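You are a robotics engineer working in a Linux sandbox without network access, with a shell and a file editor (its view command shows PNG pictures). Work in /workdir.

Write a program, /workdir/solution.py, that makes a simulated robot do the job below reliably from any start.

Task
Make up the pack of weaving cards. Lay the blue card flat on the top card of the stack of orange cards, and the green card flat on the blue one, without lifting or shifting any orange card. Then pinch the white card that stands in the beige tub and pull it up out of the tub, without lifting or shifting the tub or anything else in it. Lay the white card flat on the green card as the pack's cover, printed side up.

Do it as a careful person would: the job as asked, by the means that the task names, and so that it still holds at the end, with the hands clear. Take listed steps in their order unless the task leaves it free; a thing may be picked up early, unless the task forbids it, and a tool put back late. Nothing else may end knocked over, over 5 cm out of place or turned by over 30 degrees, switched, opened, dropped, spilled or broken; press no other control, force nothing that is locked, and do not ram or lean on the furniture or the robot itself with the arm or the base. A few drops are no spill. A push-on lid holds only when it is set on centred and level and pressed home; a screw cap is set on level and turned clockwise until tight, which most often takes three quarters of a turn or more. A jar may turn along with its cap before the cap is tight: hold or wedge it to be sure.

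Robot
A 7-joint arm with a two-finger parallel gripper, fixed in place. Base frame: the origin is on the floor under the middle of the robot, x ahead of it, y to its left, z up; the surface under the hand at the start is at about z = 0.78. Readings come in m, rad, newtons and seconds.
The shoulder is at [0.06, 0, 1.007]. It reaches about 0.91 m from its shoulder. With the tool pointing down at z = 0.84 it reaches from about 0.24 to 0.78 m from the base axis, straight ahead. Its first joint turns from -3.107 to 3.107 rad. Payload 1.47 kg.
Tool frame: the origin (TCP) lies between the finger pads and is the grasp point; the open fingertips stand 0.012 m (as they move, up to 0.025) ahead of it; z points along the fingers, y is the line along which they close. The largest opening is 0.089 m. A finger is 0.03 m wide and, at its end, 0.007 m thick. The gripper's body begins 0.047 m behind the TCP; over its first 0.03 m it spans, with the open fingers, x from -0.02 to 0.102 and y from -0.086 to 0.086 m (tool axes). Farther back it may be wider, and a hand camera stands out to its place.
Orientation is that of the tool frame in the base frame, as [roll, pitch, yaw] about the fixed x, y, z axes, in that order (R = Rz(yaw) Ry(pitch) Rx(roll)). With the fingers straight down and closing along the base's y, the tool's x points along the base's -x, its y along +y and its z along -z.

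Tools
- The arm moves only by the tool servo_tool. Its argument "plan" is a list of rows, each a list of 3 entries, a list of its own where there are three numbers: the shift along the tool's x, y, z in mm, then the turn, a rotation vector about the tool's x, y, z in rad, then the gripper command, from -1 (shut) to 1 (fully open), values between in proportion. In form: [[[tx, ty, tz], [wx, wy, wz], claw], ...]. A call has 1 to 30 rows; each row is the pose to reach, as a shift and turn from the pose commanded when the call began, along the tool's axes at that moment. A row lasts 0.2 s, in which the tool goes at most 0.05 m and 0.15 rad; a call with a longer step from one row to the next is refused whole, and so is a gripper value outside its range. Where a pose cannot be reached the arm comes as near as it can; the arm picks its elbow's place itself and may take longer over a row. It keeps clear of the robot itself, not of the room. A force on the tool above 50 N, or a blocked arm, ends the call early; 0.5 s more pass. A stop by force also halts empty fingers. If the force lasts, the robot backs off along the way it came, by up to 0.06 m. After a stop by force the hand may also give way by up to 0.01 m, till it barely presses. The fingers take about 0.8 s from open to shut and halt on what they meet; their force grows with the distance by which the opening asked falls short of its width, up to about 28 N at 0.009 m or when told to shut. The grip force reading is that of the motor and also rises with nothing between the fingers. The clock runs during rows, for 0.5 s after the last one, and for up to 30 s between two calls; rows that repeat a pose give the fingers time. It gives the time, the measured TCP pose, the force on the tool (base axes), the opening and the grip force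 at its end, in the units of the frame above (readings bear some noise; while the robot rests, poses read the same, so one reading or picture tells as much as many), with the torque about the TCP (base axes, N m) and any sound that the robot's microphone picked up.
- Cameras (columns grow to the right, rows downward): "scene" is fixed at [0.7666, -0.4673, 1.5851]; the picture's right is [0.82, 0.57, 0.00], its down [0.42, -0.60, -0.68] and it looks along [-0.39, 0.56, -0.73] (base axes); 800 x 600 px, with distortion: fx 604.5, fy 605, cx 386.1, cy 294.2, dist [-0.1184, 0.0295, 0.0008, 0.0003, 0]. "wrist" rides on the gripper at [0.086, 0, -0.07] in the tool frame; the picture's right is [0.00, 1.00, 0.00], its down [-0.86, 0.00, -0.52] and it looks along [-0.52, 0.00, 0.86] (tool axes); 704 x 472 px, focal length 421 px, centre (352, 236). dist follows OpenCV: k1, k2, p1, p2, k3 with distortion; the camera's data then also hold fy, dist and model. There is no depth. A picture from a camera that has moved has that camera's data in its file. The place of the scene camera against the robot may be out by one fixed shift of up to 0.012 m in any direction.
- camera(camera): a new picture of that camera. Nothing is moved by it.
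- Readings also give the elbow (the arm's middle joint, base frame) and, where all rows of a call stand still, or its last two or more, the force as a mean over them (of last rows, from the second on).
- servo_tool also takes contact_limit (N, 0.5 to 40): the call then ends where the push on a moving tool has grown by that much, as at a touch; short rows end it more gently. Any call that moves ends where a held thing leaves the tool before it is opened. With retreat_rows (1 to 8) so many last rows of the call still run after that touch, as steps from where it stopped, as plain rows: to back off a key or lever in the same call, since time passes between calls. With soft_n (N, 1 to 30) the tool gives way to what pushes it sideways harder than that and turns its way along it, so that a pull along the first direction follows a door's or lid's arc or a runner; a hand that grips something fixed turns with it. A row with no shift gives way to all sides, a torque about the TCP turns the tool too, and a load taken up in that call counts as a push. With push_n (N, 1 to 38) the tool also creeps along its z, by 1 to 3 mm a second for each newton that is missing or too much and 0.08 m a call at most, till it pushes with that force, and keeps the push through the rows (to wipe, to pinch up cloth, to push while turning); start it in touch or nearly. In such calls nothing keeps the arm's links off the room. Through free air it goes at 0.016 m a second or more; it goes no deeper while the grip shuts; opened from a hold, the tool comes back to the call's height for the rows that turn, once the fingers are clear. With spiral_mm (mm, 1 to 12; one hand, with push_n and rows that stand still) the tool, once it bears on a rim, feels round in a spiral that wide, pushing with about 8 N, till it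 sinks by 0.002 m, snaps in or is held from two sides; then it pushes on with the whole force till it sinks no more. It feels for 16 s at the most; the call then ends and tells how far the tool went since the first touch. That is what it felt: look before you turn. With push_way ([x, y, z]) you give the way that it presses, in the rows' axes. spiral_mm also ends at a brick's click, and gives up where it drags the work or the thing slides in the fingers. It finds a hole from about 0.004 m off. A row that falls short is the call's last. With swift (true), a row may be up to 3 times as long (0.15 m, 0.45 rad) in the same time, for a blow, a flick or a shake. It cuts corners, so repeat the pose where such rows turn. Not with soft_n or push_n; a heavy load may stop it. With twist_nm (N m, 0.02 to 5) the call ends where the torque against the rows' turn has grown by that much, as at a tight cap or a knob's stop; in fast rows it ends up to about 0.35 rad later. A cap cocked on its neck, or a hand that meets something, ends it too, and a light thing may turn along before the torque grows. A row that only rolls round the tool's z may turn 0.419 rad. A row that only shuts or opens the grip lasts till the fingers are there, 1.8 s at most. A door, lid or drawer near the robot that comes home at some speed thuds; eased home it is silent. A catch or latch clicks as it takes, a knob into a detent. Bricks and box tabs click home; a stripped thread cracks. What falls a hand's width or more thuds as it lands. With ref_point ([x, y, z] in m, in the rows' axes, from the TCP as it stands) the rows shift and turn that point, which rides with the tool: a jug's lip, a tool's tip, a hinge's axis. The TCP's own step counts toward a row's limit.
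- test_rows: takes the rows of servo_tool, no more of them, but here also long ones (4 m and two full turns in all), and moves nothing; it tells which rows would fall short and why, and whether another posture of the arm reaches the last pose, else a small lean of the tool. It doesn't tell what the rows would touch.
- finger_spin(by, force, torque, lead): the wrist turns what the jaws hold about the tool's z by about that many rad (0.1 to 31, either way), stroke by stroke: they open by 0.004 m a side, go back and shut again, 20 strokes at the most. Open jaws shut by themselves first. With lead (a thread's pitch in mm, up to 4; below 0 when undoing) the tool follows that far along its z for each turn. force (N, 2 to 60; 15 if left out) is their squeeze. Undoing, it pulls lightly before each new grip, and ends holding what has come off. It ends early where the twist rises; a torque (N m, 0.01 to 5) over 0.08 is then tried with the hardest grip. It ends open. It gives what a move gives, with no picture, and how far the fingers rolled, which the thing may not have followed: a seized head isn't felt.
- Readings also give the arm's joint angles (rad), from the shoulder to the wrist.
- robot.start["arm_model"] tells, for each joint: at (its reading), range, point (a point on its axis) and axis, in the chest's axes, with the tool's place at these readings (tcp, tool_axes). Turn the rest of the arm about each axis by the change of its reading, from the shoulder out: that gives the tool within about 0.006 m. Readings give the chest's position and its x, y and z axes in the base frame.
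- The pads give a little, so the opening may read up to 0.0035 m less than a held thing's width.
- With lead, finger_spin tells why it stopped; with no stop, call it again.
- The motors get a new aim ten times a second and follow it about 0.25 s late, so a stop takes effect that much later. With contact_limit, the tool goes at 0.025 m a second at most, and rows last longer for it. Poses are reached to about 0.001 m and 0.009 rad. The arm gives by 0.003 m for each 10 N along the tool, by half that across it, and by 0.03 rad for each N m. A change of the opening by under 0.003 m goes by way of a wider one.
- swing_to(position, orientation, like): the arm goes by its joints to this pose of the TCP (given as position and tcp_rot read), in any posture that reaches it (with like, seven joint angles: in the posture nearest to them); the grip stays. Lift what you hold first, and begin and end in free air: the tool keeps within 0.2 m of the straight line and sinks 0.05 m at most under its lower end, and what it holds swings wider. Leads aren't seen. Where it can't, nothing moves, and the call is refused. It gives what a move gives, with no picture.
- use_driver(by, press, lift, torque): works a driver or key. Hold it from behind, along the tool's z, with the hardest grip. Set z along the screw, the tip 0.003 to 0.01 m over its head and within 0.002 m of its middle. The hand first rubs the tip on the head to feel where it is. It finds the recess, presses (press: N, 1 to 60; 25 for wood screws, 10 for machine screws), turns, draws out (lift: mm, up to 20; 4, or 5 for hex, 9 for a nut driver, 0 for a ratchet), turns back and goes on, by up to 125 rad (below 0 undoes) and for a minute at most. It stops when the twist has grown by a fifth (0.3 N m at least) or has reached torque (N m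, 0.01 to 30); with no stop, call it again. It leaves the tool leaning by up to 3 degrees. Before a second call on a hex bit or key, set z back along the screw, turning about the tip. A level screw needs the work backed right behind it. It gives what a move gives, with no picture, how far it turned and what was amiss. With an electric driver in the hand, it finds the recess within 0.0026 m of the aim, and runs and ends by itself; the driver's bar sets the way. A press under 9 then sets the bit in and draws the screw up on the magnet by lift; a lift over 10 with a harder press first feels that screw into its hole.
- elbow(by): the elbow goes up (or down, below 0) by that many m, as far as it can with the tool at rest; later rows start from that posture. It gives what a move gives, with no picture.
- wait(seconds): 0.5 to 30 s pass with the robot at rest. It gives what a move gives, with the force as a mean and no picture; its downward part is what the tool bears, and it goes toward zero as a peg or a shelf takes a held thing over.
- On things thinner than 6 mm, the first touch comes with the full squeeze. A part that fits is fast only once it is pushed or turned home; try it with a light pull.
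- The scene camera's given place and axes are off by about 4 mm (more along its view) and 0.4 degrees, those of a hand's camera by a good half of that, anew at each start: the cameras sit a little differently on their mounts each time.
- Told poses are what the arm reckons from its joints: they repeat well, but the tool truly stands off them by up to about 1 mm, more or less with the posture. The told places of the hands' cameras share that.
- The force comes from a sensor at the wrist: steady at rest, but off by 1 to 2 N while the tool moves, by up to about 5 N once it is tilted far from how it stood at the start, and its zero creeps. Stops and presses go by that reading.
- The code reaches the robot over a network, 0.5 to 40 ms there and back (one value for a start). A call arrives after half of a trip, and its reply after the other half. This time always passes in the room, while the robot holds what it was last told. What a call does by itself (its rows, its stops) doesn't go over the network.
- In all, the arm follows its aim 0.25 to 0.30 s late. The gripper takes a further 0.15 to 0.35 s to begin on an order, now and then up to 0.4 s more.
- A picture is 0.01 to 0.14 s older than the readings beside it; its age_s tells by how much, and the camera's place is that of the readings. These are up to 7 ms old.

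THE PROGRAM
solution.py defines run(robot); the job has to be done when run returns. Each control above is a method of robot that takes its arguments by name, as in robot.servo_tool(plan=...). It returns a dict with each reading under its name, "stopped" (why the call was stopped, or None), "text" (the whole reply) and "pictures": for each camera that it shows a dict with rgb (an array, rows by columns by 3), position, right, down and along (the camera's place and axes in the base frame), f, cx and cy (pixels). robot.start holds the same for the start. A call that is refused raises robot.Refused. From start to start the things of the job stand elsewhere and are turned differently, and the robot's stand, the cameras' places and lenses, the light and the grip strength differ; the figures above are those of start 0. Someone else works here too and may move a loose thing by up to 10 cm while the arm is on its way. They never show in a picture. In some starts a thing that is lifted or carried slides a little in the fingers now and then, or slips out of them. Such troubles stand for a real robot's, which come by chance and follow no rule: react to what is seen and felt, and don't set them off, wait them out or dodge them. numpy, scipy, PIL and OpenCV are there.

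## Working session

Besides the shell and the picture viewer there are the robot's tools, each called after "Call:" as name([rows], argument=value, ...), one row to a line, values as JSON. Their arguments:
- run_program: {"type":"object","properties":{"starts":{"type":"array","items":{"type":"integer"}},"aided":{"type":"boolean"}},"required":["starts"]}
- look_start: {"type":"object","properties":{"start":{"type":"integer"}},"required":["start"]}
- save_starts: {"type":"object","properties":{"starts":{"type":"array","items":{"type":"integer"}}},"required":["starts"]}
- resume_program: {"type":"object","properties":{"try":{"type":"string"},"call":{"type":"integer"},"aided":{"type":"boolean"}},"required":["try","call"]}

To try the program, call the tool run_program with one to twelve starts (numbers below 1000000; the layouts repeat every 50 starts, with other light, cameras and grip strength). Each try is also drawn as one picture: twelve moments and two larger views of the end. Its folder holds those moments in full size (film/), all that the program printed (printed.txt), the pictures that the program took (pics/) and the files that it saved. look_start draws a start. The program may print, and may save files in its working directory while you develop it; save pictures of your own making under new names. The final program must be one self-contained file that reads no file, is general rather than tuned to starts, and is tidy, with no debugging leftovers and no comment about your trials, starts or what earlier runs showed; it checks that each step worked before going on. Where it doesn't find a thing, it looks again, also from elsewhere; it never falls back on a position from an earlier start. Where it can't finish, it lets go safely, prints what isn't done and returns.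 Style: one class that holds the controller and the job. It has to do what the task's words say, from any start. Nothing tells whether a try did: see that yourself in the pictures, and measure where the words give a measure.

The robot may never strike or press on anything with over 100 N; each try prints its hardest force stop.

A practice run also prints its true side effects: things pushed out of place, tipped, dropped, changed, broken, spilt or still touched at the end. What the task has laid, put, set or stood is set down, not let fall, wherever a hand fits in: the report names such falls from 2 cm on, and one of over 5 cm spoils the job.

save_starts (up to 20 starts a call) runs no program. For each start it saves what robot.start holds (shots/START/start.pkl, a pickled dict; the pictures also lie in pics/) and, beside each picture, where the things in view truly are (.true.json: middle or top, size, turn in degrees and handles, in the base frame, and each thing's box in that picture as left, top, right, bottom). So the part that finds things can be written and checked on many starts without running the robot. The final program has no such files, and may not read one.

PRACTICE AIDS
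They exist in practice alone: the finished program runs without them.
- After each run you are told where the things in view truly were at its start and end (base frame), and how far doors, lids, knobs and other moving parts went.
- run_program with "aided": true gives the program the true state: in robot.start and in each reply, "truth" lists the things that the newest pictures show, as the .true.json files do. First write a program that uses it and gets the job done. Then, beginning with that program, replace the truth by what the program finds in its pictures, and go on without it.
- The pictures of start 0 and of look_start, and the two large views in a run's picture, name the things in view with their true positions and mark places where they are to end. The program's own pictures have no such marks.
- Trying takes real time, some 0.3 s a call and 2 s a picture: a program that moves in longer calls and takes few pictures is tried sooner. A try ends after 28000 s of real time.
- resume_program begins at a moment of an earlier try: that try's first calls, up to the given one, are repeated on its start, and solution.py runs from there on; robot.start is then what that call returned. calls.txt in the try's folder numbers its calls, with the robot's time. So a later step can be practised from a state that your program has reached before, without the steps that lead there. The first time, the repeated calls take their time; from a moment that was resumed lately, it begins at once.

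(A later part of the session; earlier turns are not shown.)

```bash
cd /workdir/dev; cat vis.py
```

```text
import cv2
import numpy as np
from scipy import ndimage, sparse
from scipy.optimize import least_squares
from scipy.sparse.csgraph import dijkstra
from scipy.spatial.transform import Rotation

# The things of the job (m).
CARD = (0.0584, 0.0612)
CARD_THICKNESS = 0.0008
COVER = (0.127, 0.0764)
COVER_RULE = 0.0188          # the red rule, from the cover's middle line
TUB_RADIUS = 0.0627
TUB_HEIGHT = 0.095
TUB_REACH = 0.075            # its radius with the white card's corners

# The gripper (m).
FULL_OPENING = 0.0887
FINGER_HALF_WIDTH = 0.016
SHOULDER_AHEAD = 0.06
WRIST_BEHIND = 0.27

# Heights over the table (m) and places to look from.
TABLE_HEIGHT = 0.78          # roughly; the first touch tells it
CARRY_HEIGHT = 0.045
COVER_CARRY_HEIGHT = 0.075   # its far end clears the pack even if it droops
LOOK_HEIGHT = 0.12
SAFE_HEIGHT = 0.19
SWING_HEIGHT = 0.27
SURVEY_HEIGHT = 0.45
VIEWPOINTS = ((0.40, -0.22), (0.46, 0.10), (0.40, 0.44), (0.64, 0.26),
              (0.58, 0.50), (0.60, -0.08), (0.36, 0.24), (0.52, -0.36))

# Sliding, pinching and retrying.
STANCE = 0.02                # the opening while the fingertips press on a card
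PRESS_FORCE = 9.0
TURNING_RUN = 0.08           # a card turns well only while it slides: m for each rad
CARD_INSET = 0.0075          # how far inside the edge an overhanging card's middle stays
COVER_INSET = 0.033
EDGE_GAP = 0.0015
CARD_LEAN = np.radians(38)
COVER_LEAN = np.radians(42)
GREATEST_LEAN = np.radians(50)
CARRY_DIP = np.radians(20)
SQUEEZE = 0.006
GREATEST_OFFSET = 0.018      # of a laid card from the pack's middle
ATTEMPTS = 6


# ---------------------------------------------------------------- geometry

def pose(position=(0, 0, 0), heading=0.0, pitch=0.0, roll=0.0):
    """A 4 x 4 pose; a positive pitch dips its x axis."""
    result = np.eye(4)
    result[:3, :3] = Rotation.from_euler("ZYX", [heading, pitch, roll]).as_matrix()
    result[:3, 3] = position
    return result


def apply(frame, points):
    return np.asarray(points, float) @ frame[:3, :3].T + frame[:3, 3]


def shifted(frame, by):
    return pose(by) @ frame


def heading_of(frame):
    return np.arctan2(-frame[0, 1], frame[1, 1])


def tilt_of(frame):
    return np.arccos(np.clip(frame[2, 2], -1, 1))


def apart(frame, other):
    """The distance of two frames, seen from above."""
    return np.linalg.norm((frame - other)[:2, 3])


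def wrap(angle, period=2 * np.pi):
    return (angle + period / 2) % period - period / 2


def unit(heading):
    return np.array([np.cos(heading), np.sin(heading), 0.0])


def size_of(name):
    return COVER if name == "white" else CARD


def tip_ahead(opening):
    """How far the linkage holds the fingertips ahead of the TCP."""
    return np.sqrt(0.055 ** 2 - (opening / 2 - 0.009) ** 2) - 0.030


def segment(start, end, outward, count):
    """Samples of a straight edge: rows of point, direction and outward side."""
    start, end = np.array(start, float), np.array(end, float)
    along = (end - start) / np.linalg.norm(end - start)
    return np.array([[point, along, outward] for point in np.linspace(start, end, count)])


def rectangle(size, corner, count=14):
    a, b = size[0] / 2, size[1] / 2
    return np.concatenate(
        [segment((s * a, corner - b, 0), (s * a, b - corner, 0), (s, 0, 0), count) for s in (1, -1)]
        + [segment((corner - a, s * b, 0), (a - corner, s * b, 0), (0, s, 0), count) for s in (1, -1)])


def circle(radius, count=120):
    return np.array([[radius * unit(a), unit(a + np.pi / 2), unit(a)]
                     for a in np.linspace(0, 2 * np.pi, count, endpoint=False)])


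def finger_outline(opening):
    """The fingertips' silhouette as the wrist camera sees it, in the tool frame."""
    half, tip, x = opening / 2, tip_ahead(opening), FINGER_HALF_WIDTH
    return np.concatenate([edge for s in (1, -1) for edge in (
        segment((x, s * (half + 0.003), tip - 0.00275), (x, s * (half + 0.006), tip - 0.00275), (0, 0, 1), 8),
        segment((x, s * (half + 0.00715), tip - 0.004), (x, s * (half + 0.00715), tip - 0.014), (0, s, 0), 8),
        segment((0.011, s * half, tip - 0.002), (-0.008, s * half, tip - 0.002), (0, 0, 1), 8))])


# ------------------------------------------------------------------ vision

def camera_pose(picture):
    result = np.eye(4)
    result[:3] = np.transpose([picture[key] for key in ("right", "down", "along", "position")])
    return result


def project(picture, points):
    """Pixels of points; those behind the camera or far aside come out off the picture."""
    ray = np.asarray(points, float) - picture["position"]
    depth = np.maximum(ray @ picture["along"], 1e-3)
    x = np.clip(ray @ picture["right"] / depth, -2, 2)
    y = np.clip(ray @ picture["down"] / depth, -2, 2)
    if "dist" in picture:
        k1, k2, p1, p2, k3 = picture["dist"]
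        r2 = x * x + y * y
        near = np.minimum(r2, 1.0)
        gain = 1 + near * (k1 + near * (k2 + near * k3))
        x, y = (x * gain + 2 * p1 * x * y + p2 * (r2 + 2 * x * x),
                y * gain + 2 * p2 * x * y + p1 * (r2 + 2 * y * y))
    return np.stack([picture["cx"] + picture["f"] * x,
                     picture["cy"] + picture.get("fy", picture["f"]) * y], -1)


def onto_plane(picture, pixels, height):
    matrix = np.array([[picture["f"], 0, picture["cx"]],
                       [0, picture.get("fy", picture["f"]), picture["cy"]], [0, 0, 1]])
    flat = cv2.undistortPoints(np.float64(pixels).reshape(-1, 1, 2), matrix, picture.get("dist"))[:, 0]
    rays = flat @ np.array([picture["right"], picture["down"]]) + picture["along"]
    return picture["position"] + rays * ((height - picture["position"][2]) / np.minimum(rays[:, 2:], -1e-3))


def sample(image, pixels):
    """The image's values at pixels of any array shape; 0 off the picture."""
    grid = np.float32(pixels).reshape(-1, pixels.shape[-2], 2)
    values = cv2.remap(image, grid, None, cv2.INTER_LINEAR)
    return values.reshape(pixels.shape[:-1] + image.shape[2:])


def prepared(picture, tool=None, opening=0.0):
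    """Adds float colours, their tints and a mask of what the fingers leave free."""
    colour = np.float32(picture["rgb"])
    smooth = cv2.GaussianBlur(colour, (0, 0), 1.2) + 4
    free = np.zeros(colour.shape[:2], np.float32)
    free[2:-2, 2:-2] = 1
    if tool is not None:
        half, tip = opening / 2, tip_ahead(opening)
        for s in (1, -1):
            corners = [(x, s * (half + y), tip + z) for x in (-0.018, 0.018)
                       for y, z in ((-0.001, 0.001), (0.009, 0.001), (-0.001, -0.055), (0.027, -0.055))]
            cv2.fillConvexPoly(free, cv2.convexHull(np.int32(project(picture, apply(tool, corners)))), 0)
    return dict(picture, colour=colour, free=free, light=smooth[..., 1],
                red=np.log(smooth[..., 0] / smooth[..., 1]), blue=np.log(smooth[..., 2] / smooth[..., 1]))


def colour_mask(picture, name):
    red, blue = picture["red"], picture["blue"]
    if name == "blue":
        mask = (blue - red > 0.06) & (red < -0.04)
    elif name == "green":
        mask = (red < -0.03) & (red + blue < -0.36)
    elif name == "orange":
        mask = (red - blue > 0.78) & (blue < -0.48) & (red < 0.7)
    else:
        seen = (picture["free"] > 0) & (picture["light"] > 50)
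        mask = red < max(np.median(red[seen]) - 0.07, 0.06)
        mask &= (red > -0.12) & (blue > -0.42) & (blue < 0.1)
    return np.uint8(mask & (picture["light"] > 40) & (picture["free"] > 0))


def tint_of(picture, name):
    """The mask of a card whose colour nothing beside it has, else None."""
    return colour_mask(picture, name) if name in ("blue", "green") else None


def edge_search(picture, frame, outline, reach, tint=None):
    """Looks across each sample of an outline for the step in colour.

    Given the mask of the thing's own colour, it takes the first step on the
    way out of that colour. Returns the pixels found, the edge's normals
    there, the steps' heights and which samples are in view.
    """
    points, along, outward = outline[:, 0], outline[:, 1], outline[:, 2]
    pixels = project(picture, apply(frame, points))
    tangent = project(picture, apply(frame, points + 1e-4 * along)) - pixels
    tangent /= np.linalg.norm(tangent, axis=1, keepdims=True) + 1e-9
    normal = tangent[:, ::-1] * [1, -1]
    normal *= np.sign(np.sum(normal * (project(picture, apply(frame, points + 1e-4 * outward)) - pixels), 1))[:, None]
    offsets = np.arange(-reach - 3, reach + 3.1, 0.5)
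    across = pixels[:, None] + offsets[:, None] * normal[:, None]
    profile = np.mean([sample(picture["colour"], across + k * tangent[:, None]) for k in range(-3, 4)], 0)
    blur = 2.0 + reach / 6
    step = 2.5 * blur * np.linalg.norm(ndimage.gaussian_filter1d(profile, blur, axis=1, order=1), axis=2)
    free = ndimage.minimum_filter1d(sample(picture["free"], across), 9, axis=1) > 0.5
    crest = step * free * (step == ndimage.maximum_filter1d(step, 3, axis=1))
    weight = 1 - 0.4 * (offsets / reach) ** 2
    if tint is not None:
        inside = sample(tint, across - 3 * normal[:, None]) > 0
        crest *= np.cumsum(~inside, 1) < 3
        weight = weight * np.exp(-(np.cumsum(np.maximum(crest - 8, 0), 1) - np.maximum(crest - 8, 0)) / 20)
    peak = 6 + np.argmax((crest * weight)[:, 6:-6], 1)
    rows = np.arange(len(peak))
    low, top, high = (step[rows, peak + k] for k in (-1, 0, 1))
    fine = np.clip((high - low) / np.maximum(2 * (2 * top - low - high), 1e-6), -1, 1)
    found = pixels + (offsets[peak] + 0.5 * fine)[:, None] * normal
    return found, normal, crest[rows, peak], free[:, len(offsets) // 2]


FLAT = (0.05, 0.05, 0, 0, 0, 1)
LEVEL = (0.05, 0.05, 0.02, 0, 0, 1)
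LYING = (0.05, 0.05, 0.002, 0, 0, 1)
ANY = (0.03, 0.03, 0.03, 0.5, 0.5, 0.5)
PINCHED = (0.005, 0.001, 0.003, 0.02, 0.08, 0.02)


def fit_outline(pictures, frame, outline, freedom, reaches, tint=None):
    """Moves a frame until its outline lies on the edges in the pictures.

    freedom holds how far it may plausibly shift along, and turn about, its
    own axes. Returns the frame and the share of the visible outline that
    then lies on an edge.
    """
    freedom = np.array(freedom, float)

    def moved(change):
        step = pose(change[:3] * freedom[:3])
        step[:3, :3] = Rotation.from_rotvec(change[3:] * freedom[3:]).as_matrix()
        return frame @ step

    def misfit(change):
        points = apply(moved(change), outline[:, 0])
        return np.concatenate([np.sum((project(picture, points) - found) * normal, 1)[seen & (step > 5)]
                               for picture, (found, normal, step, seen) in zip(pictures, edges)])

    def soft(change):
        error = misfit(change) / scale
        return np.r_[np.sign(error) * np.sqrt(np.log1p(error ** 2)), change]

    change = np.zeros(6)
    for reach in reaches:
        edges = [edge_search(picture, moved(change), outline, reach, tint) for picture in pictures]
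        scale = reach / 4
        change = least_squares(soft, change, diff_step=None, max_nfev=25).x
    visible = sum(seen.sum() for *_, seen in edges)
    return moved(change), np.sum(np.abs(misfit(change)) < 1.0) / max(visible, 0.5 * len(outline))


def boldness(picture, frame, outline):
    """1 where an outline lies on edges much stronger than the grain of wood, less otherwise."""
    *_, step, seen = edge_search(picture, frame, outline, 2)
    return min(1.0, np.median(step[seen]) / 50) if seen.any() else 0.0


def best_fit(picture, guesses, outline, freedom, reach, tint=None):
    """Fits an outline from the most promising of many guesses; returns the best (frame, quality)."""
    def promise(frame):
        *_, step, seen = edge_search(picture, frame, outline, reach, tint)
        return np.sum(np.log1p(step) * seen) / max(seen.sum(), 0.5 * len(outline))

    fits = [fit_outline([picture], frame, outline, freedom, (1.5 * reach, reach / 2 + 2, 3, 2), tint)
            for frame in sorted(guesses, key=promise, reverse=True)[:8]]
    return max(fits, key=lambda fit: fit[1])


def best_of(sightings, least):
    """The frame of the best (frame, quality) pair, if it is good enough."""
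    frame, quality = max(sightings, key=lambda sighting: sighting[1], default=(None, 0))
    return frame if quality >= least else None


def patch(frame, size, count=9):
    """A grid of points on a rectangle."""
    a, b = np.meshgrid(*(np.linspace(-side / 2, side / 2, count) for side in size), indexing="ij")
    return apply(frame, np.stack([a, b, 0 * a], -1))


def share(picture, mask, points):
    """The share of the points in view that lie on the mask, and the share in view."""
    pixels = project(picture, points)
    seen = sample(picture["free"], pixels) > 0.5
    return (sample(mask, pixels)[seen] > 0).sum() / max(seen.sum(), 1), seen.mean()


def pale_shapes(picture, height, outline, headings):
    """The frames at a height where edges round something pale follow an outline best."""
    cell = 0.002
    middle = onto_plane(picture, [picture["cx"], picture["cy"]], height)[0]
    points = patch(pose(middle), (400 * cell, 400 * cell), 401)
    pixels = project(picture, points)
    slope = np.array(np.gradient(cv2.GaussianBlur(sample(picture["light"], pixels), (0, 0), 0.8)))
    slope /= np.linalg.norm(slope, axis=0) + 2
    pale = np.float32(sample(colour_mask(picture, "white"), pixels))
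    scores = []
    for heading in headings:
        rim, _, outward = np.moveaxis(apply(pose(heading=heading), outline), 1, 0)
        cells = np.int32(np.round(rim[:, :2] / cell)) + 40
        body = cv2.fillConvexPoly(np.zeros((81, 81)), cv2.convexHull(cells[:, ::-1].copy()), 1)
        edges = 0
        for i, j in np.ndindex(2, 2):
            kernel = np.zeros_like(body)
            np.add.at(kernel, tuple(cells.T), outward[:, i] * outward[:, j] / len(outline))
            edges += cv2.filter2D(slope[i] * slope[j], -1, cv2.GaussianBlur(kernel, (0, 0), 0.6))
        scores.append(edges * cv2.filter2D(pale, -1, body / body.sum()))
    score, turn = np.max(scores, 0), np.argmax(scores, 0)
    peaks = np.argwhere((score == ndimage.maximum_filter(score, 21)) & (score > 0.1))
    peaks = sorted(peaks, key=lambda peak: -score[tuple(peak)])[:6]
    return [pose(points[i, j], headings[turn[i, j]]) for i, j in peaks]


def coloured_patches(picture, name, height):
    """The frames at a height of the patches that have a small card's colour and about its size."""
    mask = cv2.morphologyEx(colour_mask(picture, name), cv2.MORPH_OPEN, np.ones((5, 5), np.uint8))
    for contour in cv2.findContours(mask, cv2.RETR_EXTERNAL, cv2.CHAIN_APPROX_NONE)[0]:
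        rim = np.float32(onto_plane(picture, contour, height)[:, :2] * 1000)
        middle, sides, angle = cv2.minAreaRect(rim)
        if 0.2 < cv2.contourArea(rim) / 1e6 / np.prod(CARD) < 1.6 and max(sides) / 1000 < 1.4 * max(CARD):
            yield pose((middle[0] / 1000, middle[1] / 1000, height), np.radians(angle))


def fit_card(picture, name, guess, freedom):
    """The card near a guess, either way round, and how well it fits, from 0 to 1."""
    size, tint = size_of(name), tint_of(picture, name)
    outline = rectangle(size, 0.007)
    reach = np.clip(0.006 * picture["f"] / np.linalg.norm(guess[:3, 3] - picture["position"]), 6, 20)
    fits = [fit_outline([picture], guess @ pose(heading=turn), outline, freedom, (reach, reach / 2, 3, 2), tint)
            for turn in ((0,) if name == "white" else (0, np.pi / 2))]
    frame, quality = max(fits, key=lambda fit: fit[1])
    filled, in_view = share(picture, colour_mask(picture, name), patch(frame, np.subtract(size, 0.012)))
    quality *= min(1.0, in_view / 0.75) * (boldness(picture, frame, outline) if name == "white" else filled)
    if freedom == LYING:
        ray = frame[:3, 3] - picture["position"]
        frame = shifted(frame, ray * (guess - frame)[2, 3] / ray[2])
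    return frame, quality


def find_cards(picture, name, height, freedom=LYING):
    """All that may be this card lying at a height, as (frame, quality)."""
    if name == "white":
        guesses = pale_shapes(picture, height, rectangle(COVER, 0.003, 30), np.radians(np.arange(0, 180, 4)))
    else:
        guesses = coloured_patches(picture, name, height)
    return [fit_card(picture, name, guess, freedom) for guess in guesses]


def find_edge(pictures, guess, reach, length, turn, cell):
    """The table's edge near a guess, whose x axis points onto the table.

    Lines on the floor shift between viewpoints; only the edge stays put.
    """
    across = np.arange(-reach - 8 * cell, reach + 8.5 * cell, cell)
    along = np.arange(-length, length, 2 * cell)
    a, b = np.meshgrid(across, along, indexing="ij")
    best = (0.0, guess)
    for heading in np.arange(-turn, turn + 1e-9, cell / length):
        frame = guess @ pose(heading=heading)
        points = apply(frame, np.stack([a, b, 0 * a], -1))
        scores = []
        for picture in pictures:
            pixels = project(picture, points)
            seen = cv2.erode(sample(picture["free"], pixels), np.ones((9, 25))) > 0.5
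            step = ndimage.gaussian_filter1d(cv2.blur(sample(picture["colour"], pixels), (25, 1)), 1.2, 0, 1)
            step = np.linalg.norm(step, axis=2)
            scores.append(np.log((np.sum(np.log1p(step) * seen, 1) + 15) / (seen.sum(1) + 30)))
        score = np.exp(np.mean(scores, 0))
        peak = 8 + np.argmax(score[8:-8])
        if score[peak] > best[0]:
            low, top, high = score[peak - 1:peak + 2]
            fine = np.clip((high - low) / max(2 * (2 * top - low - high), 1e-6), -1, 1)
            best = (top, frame @ pose((across[peak] + fine * cell, 0, 0)), top / np.median(score))
    return best[1], best[2]


def find_tubs(picture, height):
    """Pale rings of the tub's size at the height of its rim, as (frame, quality)."""
    rim = circle(TUB_RADIUS)
    fits = [fit_outline([picture], guess, rim, FLAT, (5, 3, 2)) for guess in pale_shapes(picture, height, rim, [0])]
    return [(frame, quality * boldness(picture, frame, rim)) for frame, quality in fits]


def find_standing_cover(picture, tub):
    """The white card leaning on the rim of the tub; its x axis runs down to its foot."""
    chord = np.sqrt((TUB_RADIUS - 0.0045) ** 2 - (COVER[1] / 2) ** 2)
    guesses = [pose(tub[:3, 3] - chord * unit(heading), heading, pitch)
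               @ pose(((TUB_HEIGHT - 0.01) / np.sin(pitch) - COVER[0] / 2, 0, 0))
               for heading in np.radians(np.arange(0, 360, 5)) for pitch in np.radians([48, 54, 60, 66])]
    return best_fit(picture, guesses, rectangle(COVER, 0.003), ANY, 5)


def refit_standing_cover(picture, cover):
    """The standing white card in a close picture of its face."""
    guesses = [cover @ pose((along - COVER[0] / 2, 0, out), 0, pitch) @ pose((COVER[0] / 2, 0, 0))
               for along in np.arange(-0.012, 0.013, 0.004) for out in (-0.006, 0, 0.006)
               for pitch in np.radians([-6, 0, 6])]
    return best_fit(picture, guesses, rectangle(COVER, 0.003), (0.01, 0.01, 0.01, 0.05, 0.1, 0.05), 10)


def find_held_card(picture, name, card, size):
    """The card in the fingers, where it may have slid out and drooped."""
    outline, tint = rectangle(size, 0.007), tint_of(picture, name)
    unmoved = fit_outline([picture], card, outline, PINCHED, (8, 4, 3, 2), tint)
    if unmoved[1] > 0.95:
        return unmoved
    guesses = [card @ pose((along - size[0] / 2, 0, -down), 0, pitch) @ pose((size[0] / 2, 0, 0))
               for along in np.arange(-0.004, 0.021, 0.004) for down in (-0.004, 0, 0.004, 0.008)
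               for pitch in np.radians(np.arange(-10, 41, 5))]
    slid = best_fit(picture, guesses, outline, PINCHED, 10, tint)
    return slid if slid[1] > unmoved[1] + 0.12 else unmoved


def shows_print(picture, cover):
    """Whether the white card's red rule is on the side in view."""
    along, across = np.meshgrid(np.linspace(-0.05, 0.02, 30), np.arange(-0.033, 0.033, 0.00025), indexing="ij")
    profile = sample(picture["colour"], project(picture, apply(cover, np.stack([along, across, 0 * along], -1))))
    redness = np.log(profile[..., 0].mean(0) + 4) - np.log(profile[..., 1].mean(0) + 4)
    redness -= ndimage.median_filter(redness, 25)
    return redness[np.abs(np.abs(across[0]) - COVER_RULE) < 0.003].max() > 0.03


def bare_wood(picture, points):
    """Which points of the table's plane have the colour that most of the picture has."""
    pixels = project(picture, points)
    seen = sample(picture["free"], pixels) > 0.5
    tints = np.stack([sample(cv2.GaussianBlur(layer, (0, 0), 2.5), pixels)
                      for layer in (picture["red"], picture["blue"], np.log(picture["light"]))], -1)
    return seen & np.all(np.abs(tints - np.median(tints[seen], 0)) < (0.085, 0.11, 0.6), -1)


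# ---------------------------------------------------------------- planning

CELL = 0.01
GRID = np.stack(np.meshgrid(np.arange(0.1, 0.95, CELL), np.arange(-0.7, 0.8, CELL), indexing="ij"), -1)


def distance_from(point):
    return np.linalg.norm(GRID - point[:2], axis=-1)


def crowding(distance, wanted):
    """A cost that grows steeply where a distance is less than wanted."""
    return (np.maximum(wanted - distance, 0) / 0.01) ** 2


def cheapest_route(start, cost, end_cost):
    """The points of the grid's cheapest way from start to wherever it is cheapest to end."""
    index = np.arange(cost.size).reshape(cost.shape)
    tails, heads, weights = [], [], []
    for i, j in ((1, 0), (0, 1), (1, 1), (1, -1), (2, 1), (2, -1), (1, 2), (1, -2)):
        tail, head = index[2:-2, 2:-2].ravel(), np.roll(index, (-i, -j), (0, 1))[2:-2, 2:-2].ravel()
        tails.append(tail)
        heads.append(head)
        weights.append(np.hypot(i, j) * CELL * (cost.flat[tail] + cost.flat[head]) / 2)
    graph = sparse.csr_matrix((np.concatenate(weights), (np.concatenate(tails), np.concatenate(heads))),
                              (cost.size, cost.size))
    total, before = dijkstra(graph, False, np.argmin(distance_from(start)), return_predecessors=True)
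    cells = [np.argmin(total + end_cost.ravel())]
    while before[cells[-1]] >= 0:
        cells.append(before[cells[-1]])
    return GRID.reshape(-1, 2)[cells[::-1]]


def resampled(points, step, limit=np.inf):
    """Evenly spaced points along a polyline, from its start and for limit at most."""
    reached = np.r_[0, np.cumsum(np.linalg.norm(np.diff(points, axis=0), axis=1))]
    length = min(reached[-1], limit)
    stations = np.linspace(0, length, max(int(np.ceil(length / step - 1e-6)), 1) + 1)
    return np.stack([np.interp(stations, reached, column) for column in np.transpose(points)], -1)
```

```bash
cd /workdir/dev; cat job.py | head -330
```

```text
# ----------------------------------------------------------- the hand's poses

DOWN = pose(roll=np.pi)


def hand(position, heading=0.0, lean=0.0):
    """The tool pointing down and leaning to a heading, with the camera on that side."""
    return pose(position, heading, -lean) @ DOWN


def hand_heading(tool):
    return heading_of(tool @ DOWN)


def bearing(position):
    """The direction of a place from the shoulder."""
    return np.arctan2(position[1], position[0] - SHOULDER_AHEAD)


def twist_of(tool):
    """How far the wrist is turned from having the camera on its far side."""
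    return wrap(hand_heading(tool) - bearing(tool[:3, 3]))


def pinch_pose(card, along, lean, opening, deeper=0.0):
    """The tool whose fingertips cross a card's plane at its sides, along from its middle."""
    return card @ hand((along, 0, 0), 0, lean) @ pose((-deeper, 0, -tip_ahead(opening)))


def lowest_fingertip(tool, opening, short=0.0):
    return apply(tool, [(x, y, tip_ahead(opening) - short) for y in (-opening / 2, opening / 2)
                        for x in (-FINGER_HALF_WIDTH, FINGER_HALF_WIDTH)])[:, 2].min()


def squared(card, heading, period):
    """The same card with its frame turned to lie nearest a heading, and its size in that frame."""
    frame, size = card
    turns = int(round((wrap(heading - heading_of(frame)) - wrap(heading - heading_of(frame), period)) / (np.pi / 2)))
    return frame @ pose(heading=turns * np.pi / 2), size[::-1] if turns % 2 else size


class Setback(Exception):
    """A step has not worked; the card is to be found again."""


class Stuck(Exception):
    """The job cannot go on."""


class PackMaker:
    """Controls the arm and makes up the pack."""

    def __init__(self, robot):
        self.robot = robot
        self.read(robot.start)
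        self.asked = FULL_OPENING
        self.camera = np.linalg.inv(self.tool) @ camera_pose(robot.start["pictures"]["wrist"])
        self.calibrated = False
        self.table = TABLE_HEIGHT
        self.touched = False
        self.edge = self.tub = self.pack = self.clearance = None
        self.loose = {}
        self.held = None
        self.to_lay = ["blue", "green", "white"]

    # ------------------------------------------------------------ controller

    def read(self, reply):
        self.tool = pose(reply["position"], *reply["tcp_rot"][::-1])
        self.opening = reply["grip_width"]
        self.force = np.array(reply["contact_force"])
        self.joints = reply["joint angles"]
        return reply

    def send(self, poses, **options):
        """Runs through tool poses, a row each; returns why it stopped early, if it did."""
        claw = float(np.clip(2 * self.asked / FULL_OPENING - 1, -1, 1))
        origin = self.tool
        for first in range(0, len(poses), 30):
            steps = [np.linalg.inv(origin) @ goal for goal in poses[first:first + 30]]
            plan = [[(1000 * step[:3, 3]).tolist(), Rotation.from_matrix(step[:3, :3]).as_rotvec().tolist(), claw]
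                    for step in steps]
            reply = self.read(self.robot.servo_tool(plan=plan, **options))
            if reply["stopped"]:
                return reply["stopped"]
            origin = origin @ steps[-1]
        return None

    def between(self, start, end, step):
        """Poses from start to end that don't take the wrist through its stop."""
        first, last = hand_heading(start), hand_heading(end)
        turn = wrap(last - first)
        if abs(turn) > 0.5:
            twist = wrap(twist_of(start) + self.joints[6]) - self.joints[6]
            turn = twist_of(end) - twist + bearing(end[:3, 3]) - bearing(start[:3, 3])
        lean = [Rotation.from_matrix((pose(heading=-h) @ tool)[:3, :3]) for h, tool in ((first, start), (last, end))]
        change = (lean[0].inv() * lean[1]).as_rotvec()
        shift = end[:3, 3] - start[:3, 3]
        count = max(np.linalg.norm(shift) / step, (abs(turn) + np.linalg.norm(change)) / 0.13, 1)
        poses = []
        for part in np.linspace(0, 1, int(np.ceil(count)) + 1)[1:]:
            goal = pose(start[:3, 3] + part * shift, first + part * turn)
            goal[:3, :3] = goal[:3, :3] @ (lean[0] * Rotation.from_rotvec(part * change)).as_matrix()
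            poses.append(goal)
        return poses

    def move(self, *goals, step=0.04, opening=None):
        """Moves through free air, and makes sure that it has arrived."""
        if opening is not None:
            self.asked = opening
        poses = []
        for goal in goals:
            poses += self.between(poses[-1] if poses else self.tool, goal, step)
        stopped = self.send(poses)
        if stopped and "left the tool" in stopped:
            if self.held is not None:
                raise Setback("the card has left the fingers")
            stopped = self.send(self.between(self.tool, goals[-1], step))
        miss = np.linalg.inv(goals[-1]) @ self.tool
        if stopped or np.linalg.norm(miss[:3, 3]) > 0.008 or Rotation.from_matrix(miss[:3, :3]).magnitude() > 0.08:
            raise Setback(f"the hand has not arrived ({stopped or 'out of reach'})")

    def feel(self, goal, limit=4.0):
        """Moves gently; returns whether something was touched on the way."""
        return self.send(self.between(self.tool, goal, 0.004), contact_limit=limit) is not None

    def grip(self, opening):
        self.asked = opening
        self.send([self.tool] * 3)

    def raised(self, tool, height):
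        """The pose lifted, if need be, to a height over the table."""
        return shifted(tool, (0, 0, max(self.table + height - tool[2, 3], 0)))

    def swing(self, goal):
        """Goes high over a pose in the plain posture, elbow up, in which the arm's readings are truest."""
        goal = self.raised(goal, SWING_HEIGHT)
        if self.tool[2, 3] < self.table + SWING_HEIGHT - 0.01:
            self.send(self.between(self.tool, self.raised(self.tool, SWING_HEIGHT), 0.04))
        plain = [float(bearing(goal[:3, 3])), 0, 0, 2, 0, 1, float(-twist_of(goal))]
        try:
            self.read(self.robot.swing_to(position=goal[:3, 3].tolist(), like=plain,
                                          orientation=Rotation.from_matrix(goal[:3, :3]).as_euler("xyz").tolist()))
        except self.robot.Refused as refusal:
            trace("REFUSED", refusal)
            self.move(goal)

    def travel(self, goal, opening=None):
        """Moves to a pose by a way that passes over everything on the table."""
        distance = apart(goal, self.tool)
        turn = abs(wrap(hand_heading(goal) - hand_heading(self.tool)))
        if distance > 0.2 or turn > 1.0 or abs(self.joints[2]) > 1.2:
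            self.swing(goal)
        else:
            height = LOOK_HEIGHT if distance < 0.04 else SAFE_HEIGHT
            try:
                self.move(self.raised(self.tool, height), self.raised(goal, height))
            except Setback:
                self.swing(goal)
        self.move(goal, opening=opening)

    def look(self):
        """A wrist picture, with the camera's place corrected by where it sees the fingers."""
        picture = self.robot.camera(camera="wrist")["pictures"]["wrist"]
        if not self.calibrated:
            seeming, quality = fit_outline([prepared(picture)], self.tool, finger_outline(self.opening),
                                           (0.005, 0.005, 0.005, 0.004, 0.004, 0.004), (24, 12, 5, 3, 2))
            if quality > 0.8:
                self.camera, self.calibrated = np.linalg.inv(seeming) @ camera_pose(picture), True
        camera = zip(("right", "down", "along", "position"), (self.tool @ self.camera)[:3].T)
        return prepared(dict(picture, **dict(camera)), self.tool, self.opening)

    def viewpoint(self, place, height, heading=0.0):
        """The pose that aims the camera at a place on the table, as steeply as the arm has room for."""
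        upright = np.arctan2(-self.camera[0, 2], self.camera[2, 2])
        for lean in np.linspace(upright, 0, 11):
            tool = hand((0, 0, 0), heading, lean)
            camera = tool @ self.camera
            tool[:3, 3] = np.r_[place[:2], self.table] + camera[:3, 2] * height / camera[2, 2] - camera[:3, 3]
            wrist = apply(tool, (0, 0, -WRIST_BEHIND))
            if np.hypot(wrist[0] - SHOULDER_AHEAD, wrist[1]) > 0.3:
                break
        return tool

    def look_down(self, place, height, heading=0.0):
        self.travel(self.viewpoint(place, height, heading), FULL_OPENING)
        return self.look()

    # --------------------------------------------------------- finding things

    def survey(self):
        """Finds the table's edge, the cards, the stack, the tub and the bare parts of the table."""
        pictures, seen = [], {name: [] for name in ("blue", "green", "orange", "tub")}
        for count, spot in enumerate(VIEWPOINTS, 1):
            pictures.append(self.look_down(spot, SURVEY_HEIGHT))
            for name in ("blue", "green"):
                seen[name] += find_cards(pictures[-1], name, self.table + CARD_THICKNESS)
            seen["orange"] += find_cards(pictures[-1], "orange", self.table + 0.01)
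            seen["tub"] += find_tubs(pictures[-1], self.table + TUB_HEIGHT)
            found = {name: best_of(sightings, 0.6) for name, sightings in seen.items()}
            if count >= 4 and all(frame is not None for frame in found.values()):
                break
        else:
            raise Stuck("not found: " + ", ".join(name for name, frame in found.items() if frame is None))
        self.tub, self.pack = found.pop("tub"), found.pop("orange")
        self.loose = found
        self.edge, contrast = find_edge(pictures, pose((0.28, 0.1, self.table)), 0.15, 0.6, 0.05, 0.0015)
        if contrast < 1.5:
            raise Stuck("the table's edge was not found")
        points = np.dstack([GRID, np.full(GRID.shape[:2], self.table)])
        bare = np.any([bare_wood(picture, points) for picture in pictures], 0)
        bare |= (self.inset(points) < 0.015) | (distance_from(self.tub[:3, 3]) < 0.11)
        for card in self.loose.values():
            bare |= distance_from(card[:3, 3]) < 0.05
        self.clearance = CELL * ndimage.distance_transform_edt(bare)

    def inset(self, points):
        """How far points lie inside the table's edge."""
        return (points - self.edge[:3, 3]) @ self.edge[:3, 0]

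    def measure_edge(self, pictures, place):
        """Refines the table's edge beside a place."""
        guess = shifted(self.edge, self.edge[:3, 1] * ((place - self.edge[:3, 3]) @ self.edge[:3, 1]))
        guess[2, 3] = self.table
        edge, contrast = find_edge(pictures, guess, 0.005, 0.13, 0.007, 0.0004)
        if contrast > 1.5:
            self.edge = edge

    def overlap(self, name, card):
        """The share of a card that lies where other things were seen at the survey."""
        cells = (patch(card, size_of(name))[..., :2] - GRID[0, 0]) / CELL
        return np.mean(sample(np.float32(self.clearance == 0), cells[..., ::-1]))

    def on_pack(self, name):
        """Looks closely at the pack; returns the card of this colour on top of it, if it shows its face."""
        heading = heading_of(self.pack)
        picture = self.look_down(self.pack[:3, 3] - 0.02 * unit(heading), 0.24 if name == "white" else 0.18, heading)
        sightings = [(card, quality) for card, quality in find_cards(picture, name, self.pack[2, 3], LEVEL)
                     if apart(card, self.pack) < 0.035 and abs((card - self.pack)[2, 3]) < 0.006
                     and (name != "white" or shows_print(picture, card))]
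        trace("on pack", name, [((c - self.pack)[:3, 3] * 1000, round(float(q), 2)) for c, q in sightings])
        return best_of(sightings, 0.8 if name == "white" else 0.65)

    def loose_cards(self, picture, name):
        """All that may be this card on the table; other pale things have been there from the start."""
        return [(card, quality) for card, quality in find_cards(picture, name, self.table + CARD_THICKNESS)
                if name != "white" or (self.overlap(name, card) < 0.6 and quality > 0.45)]

    def inspect(self, name, near):
        """Looks closely at a loose card, with the hand placed for pressing on it."""
        for least in (0.7, 0.7, 0.55):
            place = np.r_[near[:2, 3], self.table + (0.2 if name == "white" else LOOK_HEIGHT)]
            goal = hand(place, self.pressing_heading(place[None], 0.0))
            if np.linalg.norm((goal - self.tool)[:3, 3]) > 0.02:
                self.travel(self.raised(goal, SAFE_HEIGHT) if apart(near, self.tub) < 0.11 else goal, STANCE)
            picture = self.look()
            sightings = self.loose_cards(picture, name)
            card, near = best_of(sightings, least), best_of(sightings, 0.12)
            if card is not None:
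                self.loose[name] = card
                return picture
            if near is None:
                break
        return None

    def locate(self, name):
        """Finds a loose card where it was last seen, or else anywhere on the table."""
        last = self.loose[name]
        for spot in [None, np.clip(last[:2, 3], (0.38, -0.4), (0.68, 0.55)), *VIEWPOINTS]:
            hint = last if spot is None else best_of(self.loose_cards(self.look_down(spot, SURVEY_HEIGHT), name), 0.4)
            picture = None if hint is None else self.inspect(name, hint)
            if picture is not None:
                return picture
        raise Setback("it is nowhere to be seen")

    def locate_tub(self):
        """Finds the tub where it was last seen, or else anywhere; returns a picture from over it."""
        for spot in [None, self.tub[:2, 3], *VIEWPOINTS]:
            hint = self.tub if spot is None else best_of(
                find_tubs(self.look_down(spot, SURVEY_HEIGHT), self.table + TUB_HEIGHT), 0.5)
            for _ in range(2 if hint is not None else 0):
                picture = self.look_down(hint[:3, 3], 0.32)
                tub = best_of(find_tubs(picture, self.table + TUB_HEIGHT), 0.5)
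                trace("tub", [round(float(q), 2) for _, q in find_tubs(picture, self.table + TUB_HEIGHT)])
                if tub is None:
                    break
                centred, self.tub, hint = apart(tub, hint) < 0.025, tub, tub
                if centred:
                    return picture
        raise Setback("the tub is nowhere to be seen")

    # ------------------------------------------- sliding a card to the edge

    def pressing_heading(self, places, turn):
        """The heading for a stroke that keeps the hand off the tub, the robot and its wrist stop."""
        places = places[:, :2]

        def cost(heading):
            headings = heading + np.linspace(0, turn, len(places))
            ahead = np.stack([np.cos(headings), np.sin(headings)], -1)
            to_tub = self.tub[:2, 3] - places
            x, y = np.sum(to_tub * ahead, 1), to_tub[:, 1] * ahead[:, 0] - to_tub[:, 0] * ahead[:, 1]
            gap = np.hypot(x - np.clip(x, -0.04, 0.105), np.maximum(np.abs(y) - 0.06, 0)).min() - TUB_REACH
            twist = np.abs(wrap(headings - bearing(places.T))).max()
            camera = np.linalg.norm(places + 0.1 * ahead - (SHOULDER_AHEAD, 0), axis=1).min()
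            return (crowding(gap, 0.035) + crowding(camera, 0.19) + 100 * (twist > 2.7)
                    + 0.3 * twist ** 2 + 0.3 * abs(wrap(heading - hand_heading(self.tool))))

        return min(hand_heading(self.tool) + np.radians(np.arange(0, 360, 10)), key=cost)

    def route_to_edge(self, name):
        """A free way for a card to a stretch of the edge where the leaning hand has room."""
        card = self.loose[name][:3, 3]
        radius = np.linalg.norm(size_of(name)) / 2
        inset = self.inset(np.dstack([GRID, np.full(GRID.shape[:2], self.table)]))
        others = sum(crowding(distance_from(other[:3, 3]), radius + 0.06)
                     for key, other in self.loose.items() if key != name)
        reach = np.linalg.norm(GRID, axis=-1)
        cost = (1 + others + 3 * crowding(distance_from(self.tub[:3, 3]), 0.15) + 3 * crowding(reach, 0.29)
                + crowding(self.clearance, radius + 0.015) + crowding(inset, 0.04) + 3 * crowding(-reach, -0.74))
        behind = self.tub[:3, 3] + 0.075 * self.edge[:3, 0]
        berth = (others + 3 * crowding(distance_from(behind), 0.2) + crowding(self.clearance, 0.1)
                 + 3 * crowding(np.abs(GRID[..., 1]), 0.32) + 3 * crowding(-np.abs(GRID[..., 1]), -0.6))
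        end_cost = 0.05 * berth + 0.3 * distance_from(self.pack[:3, 3]) + 1e6 * (np.abs(inset - 0.04) > 0.0051)
        return cheapest_route(card, cost, end_cost)

    def press(self, place, heading):
        """Sets the fingertips on a card, and takes the table's height from that touch."""
```

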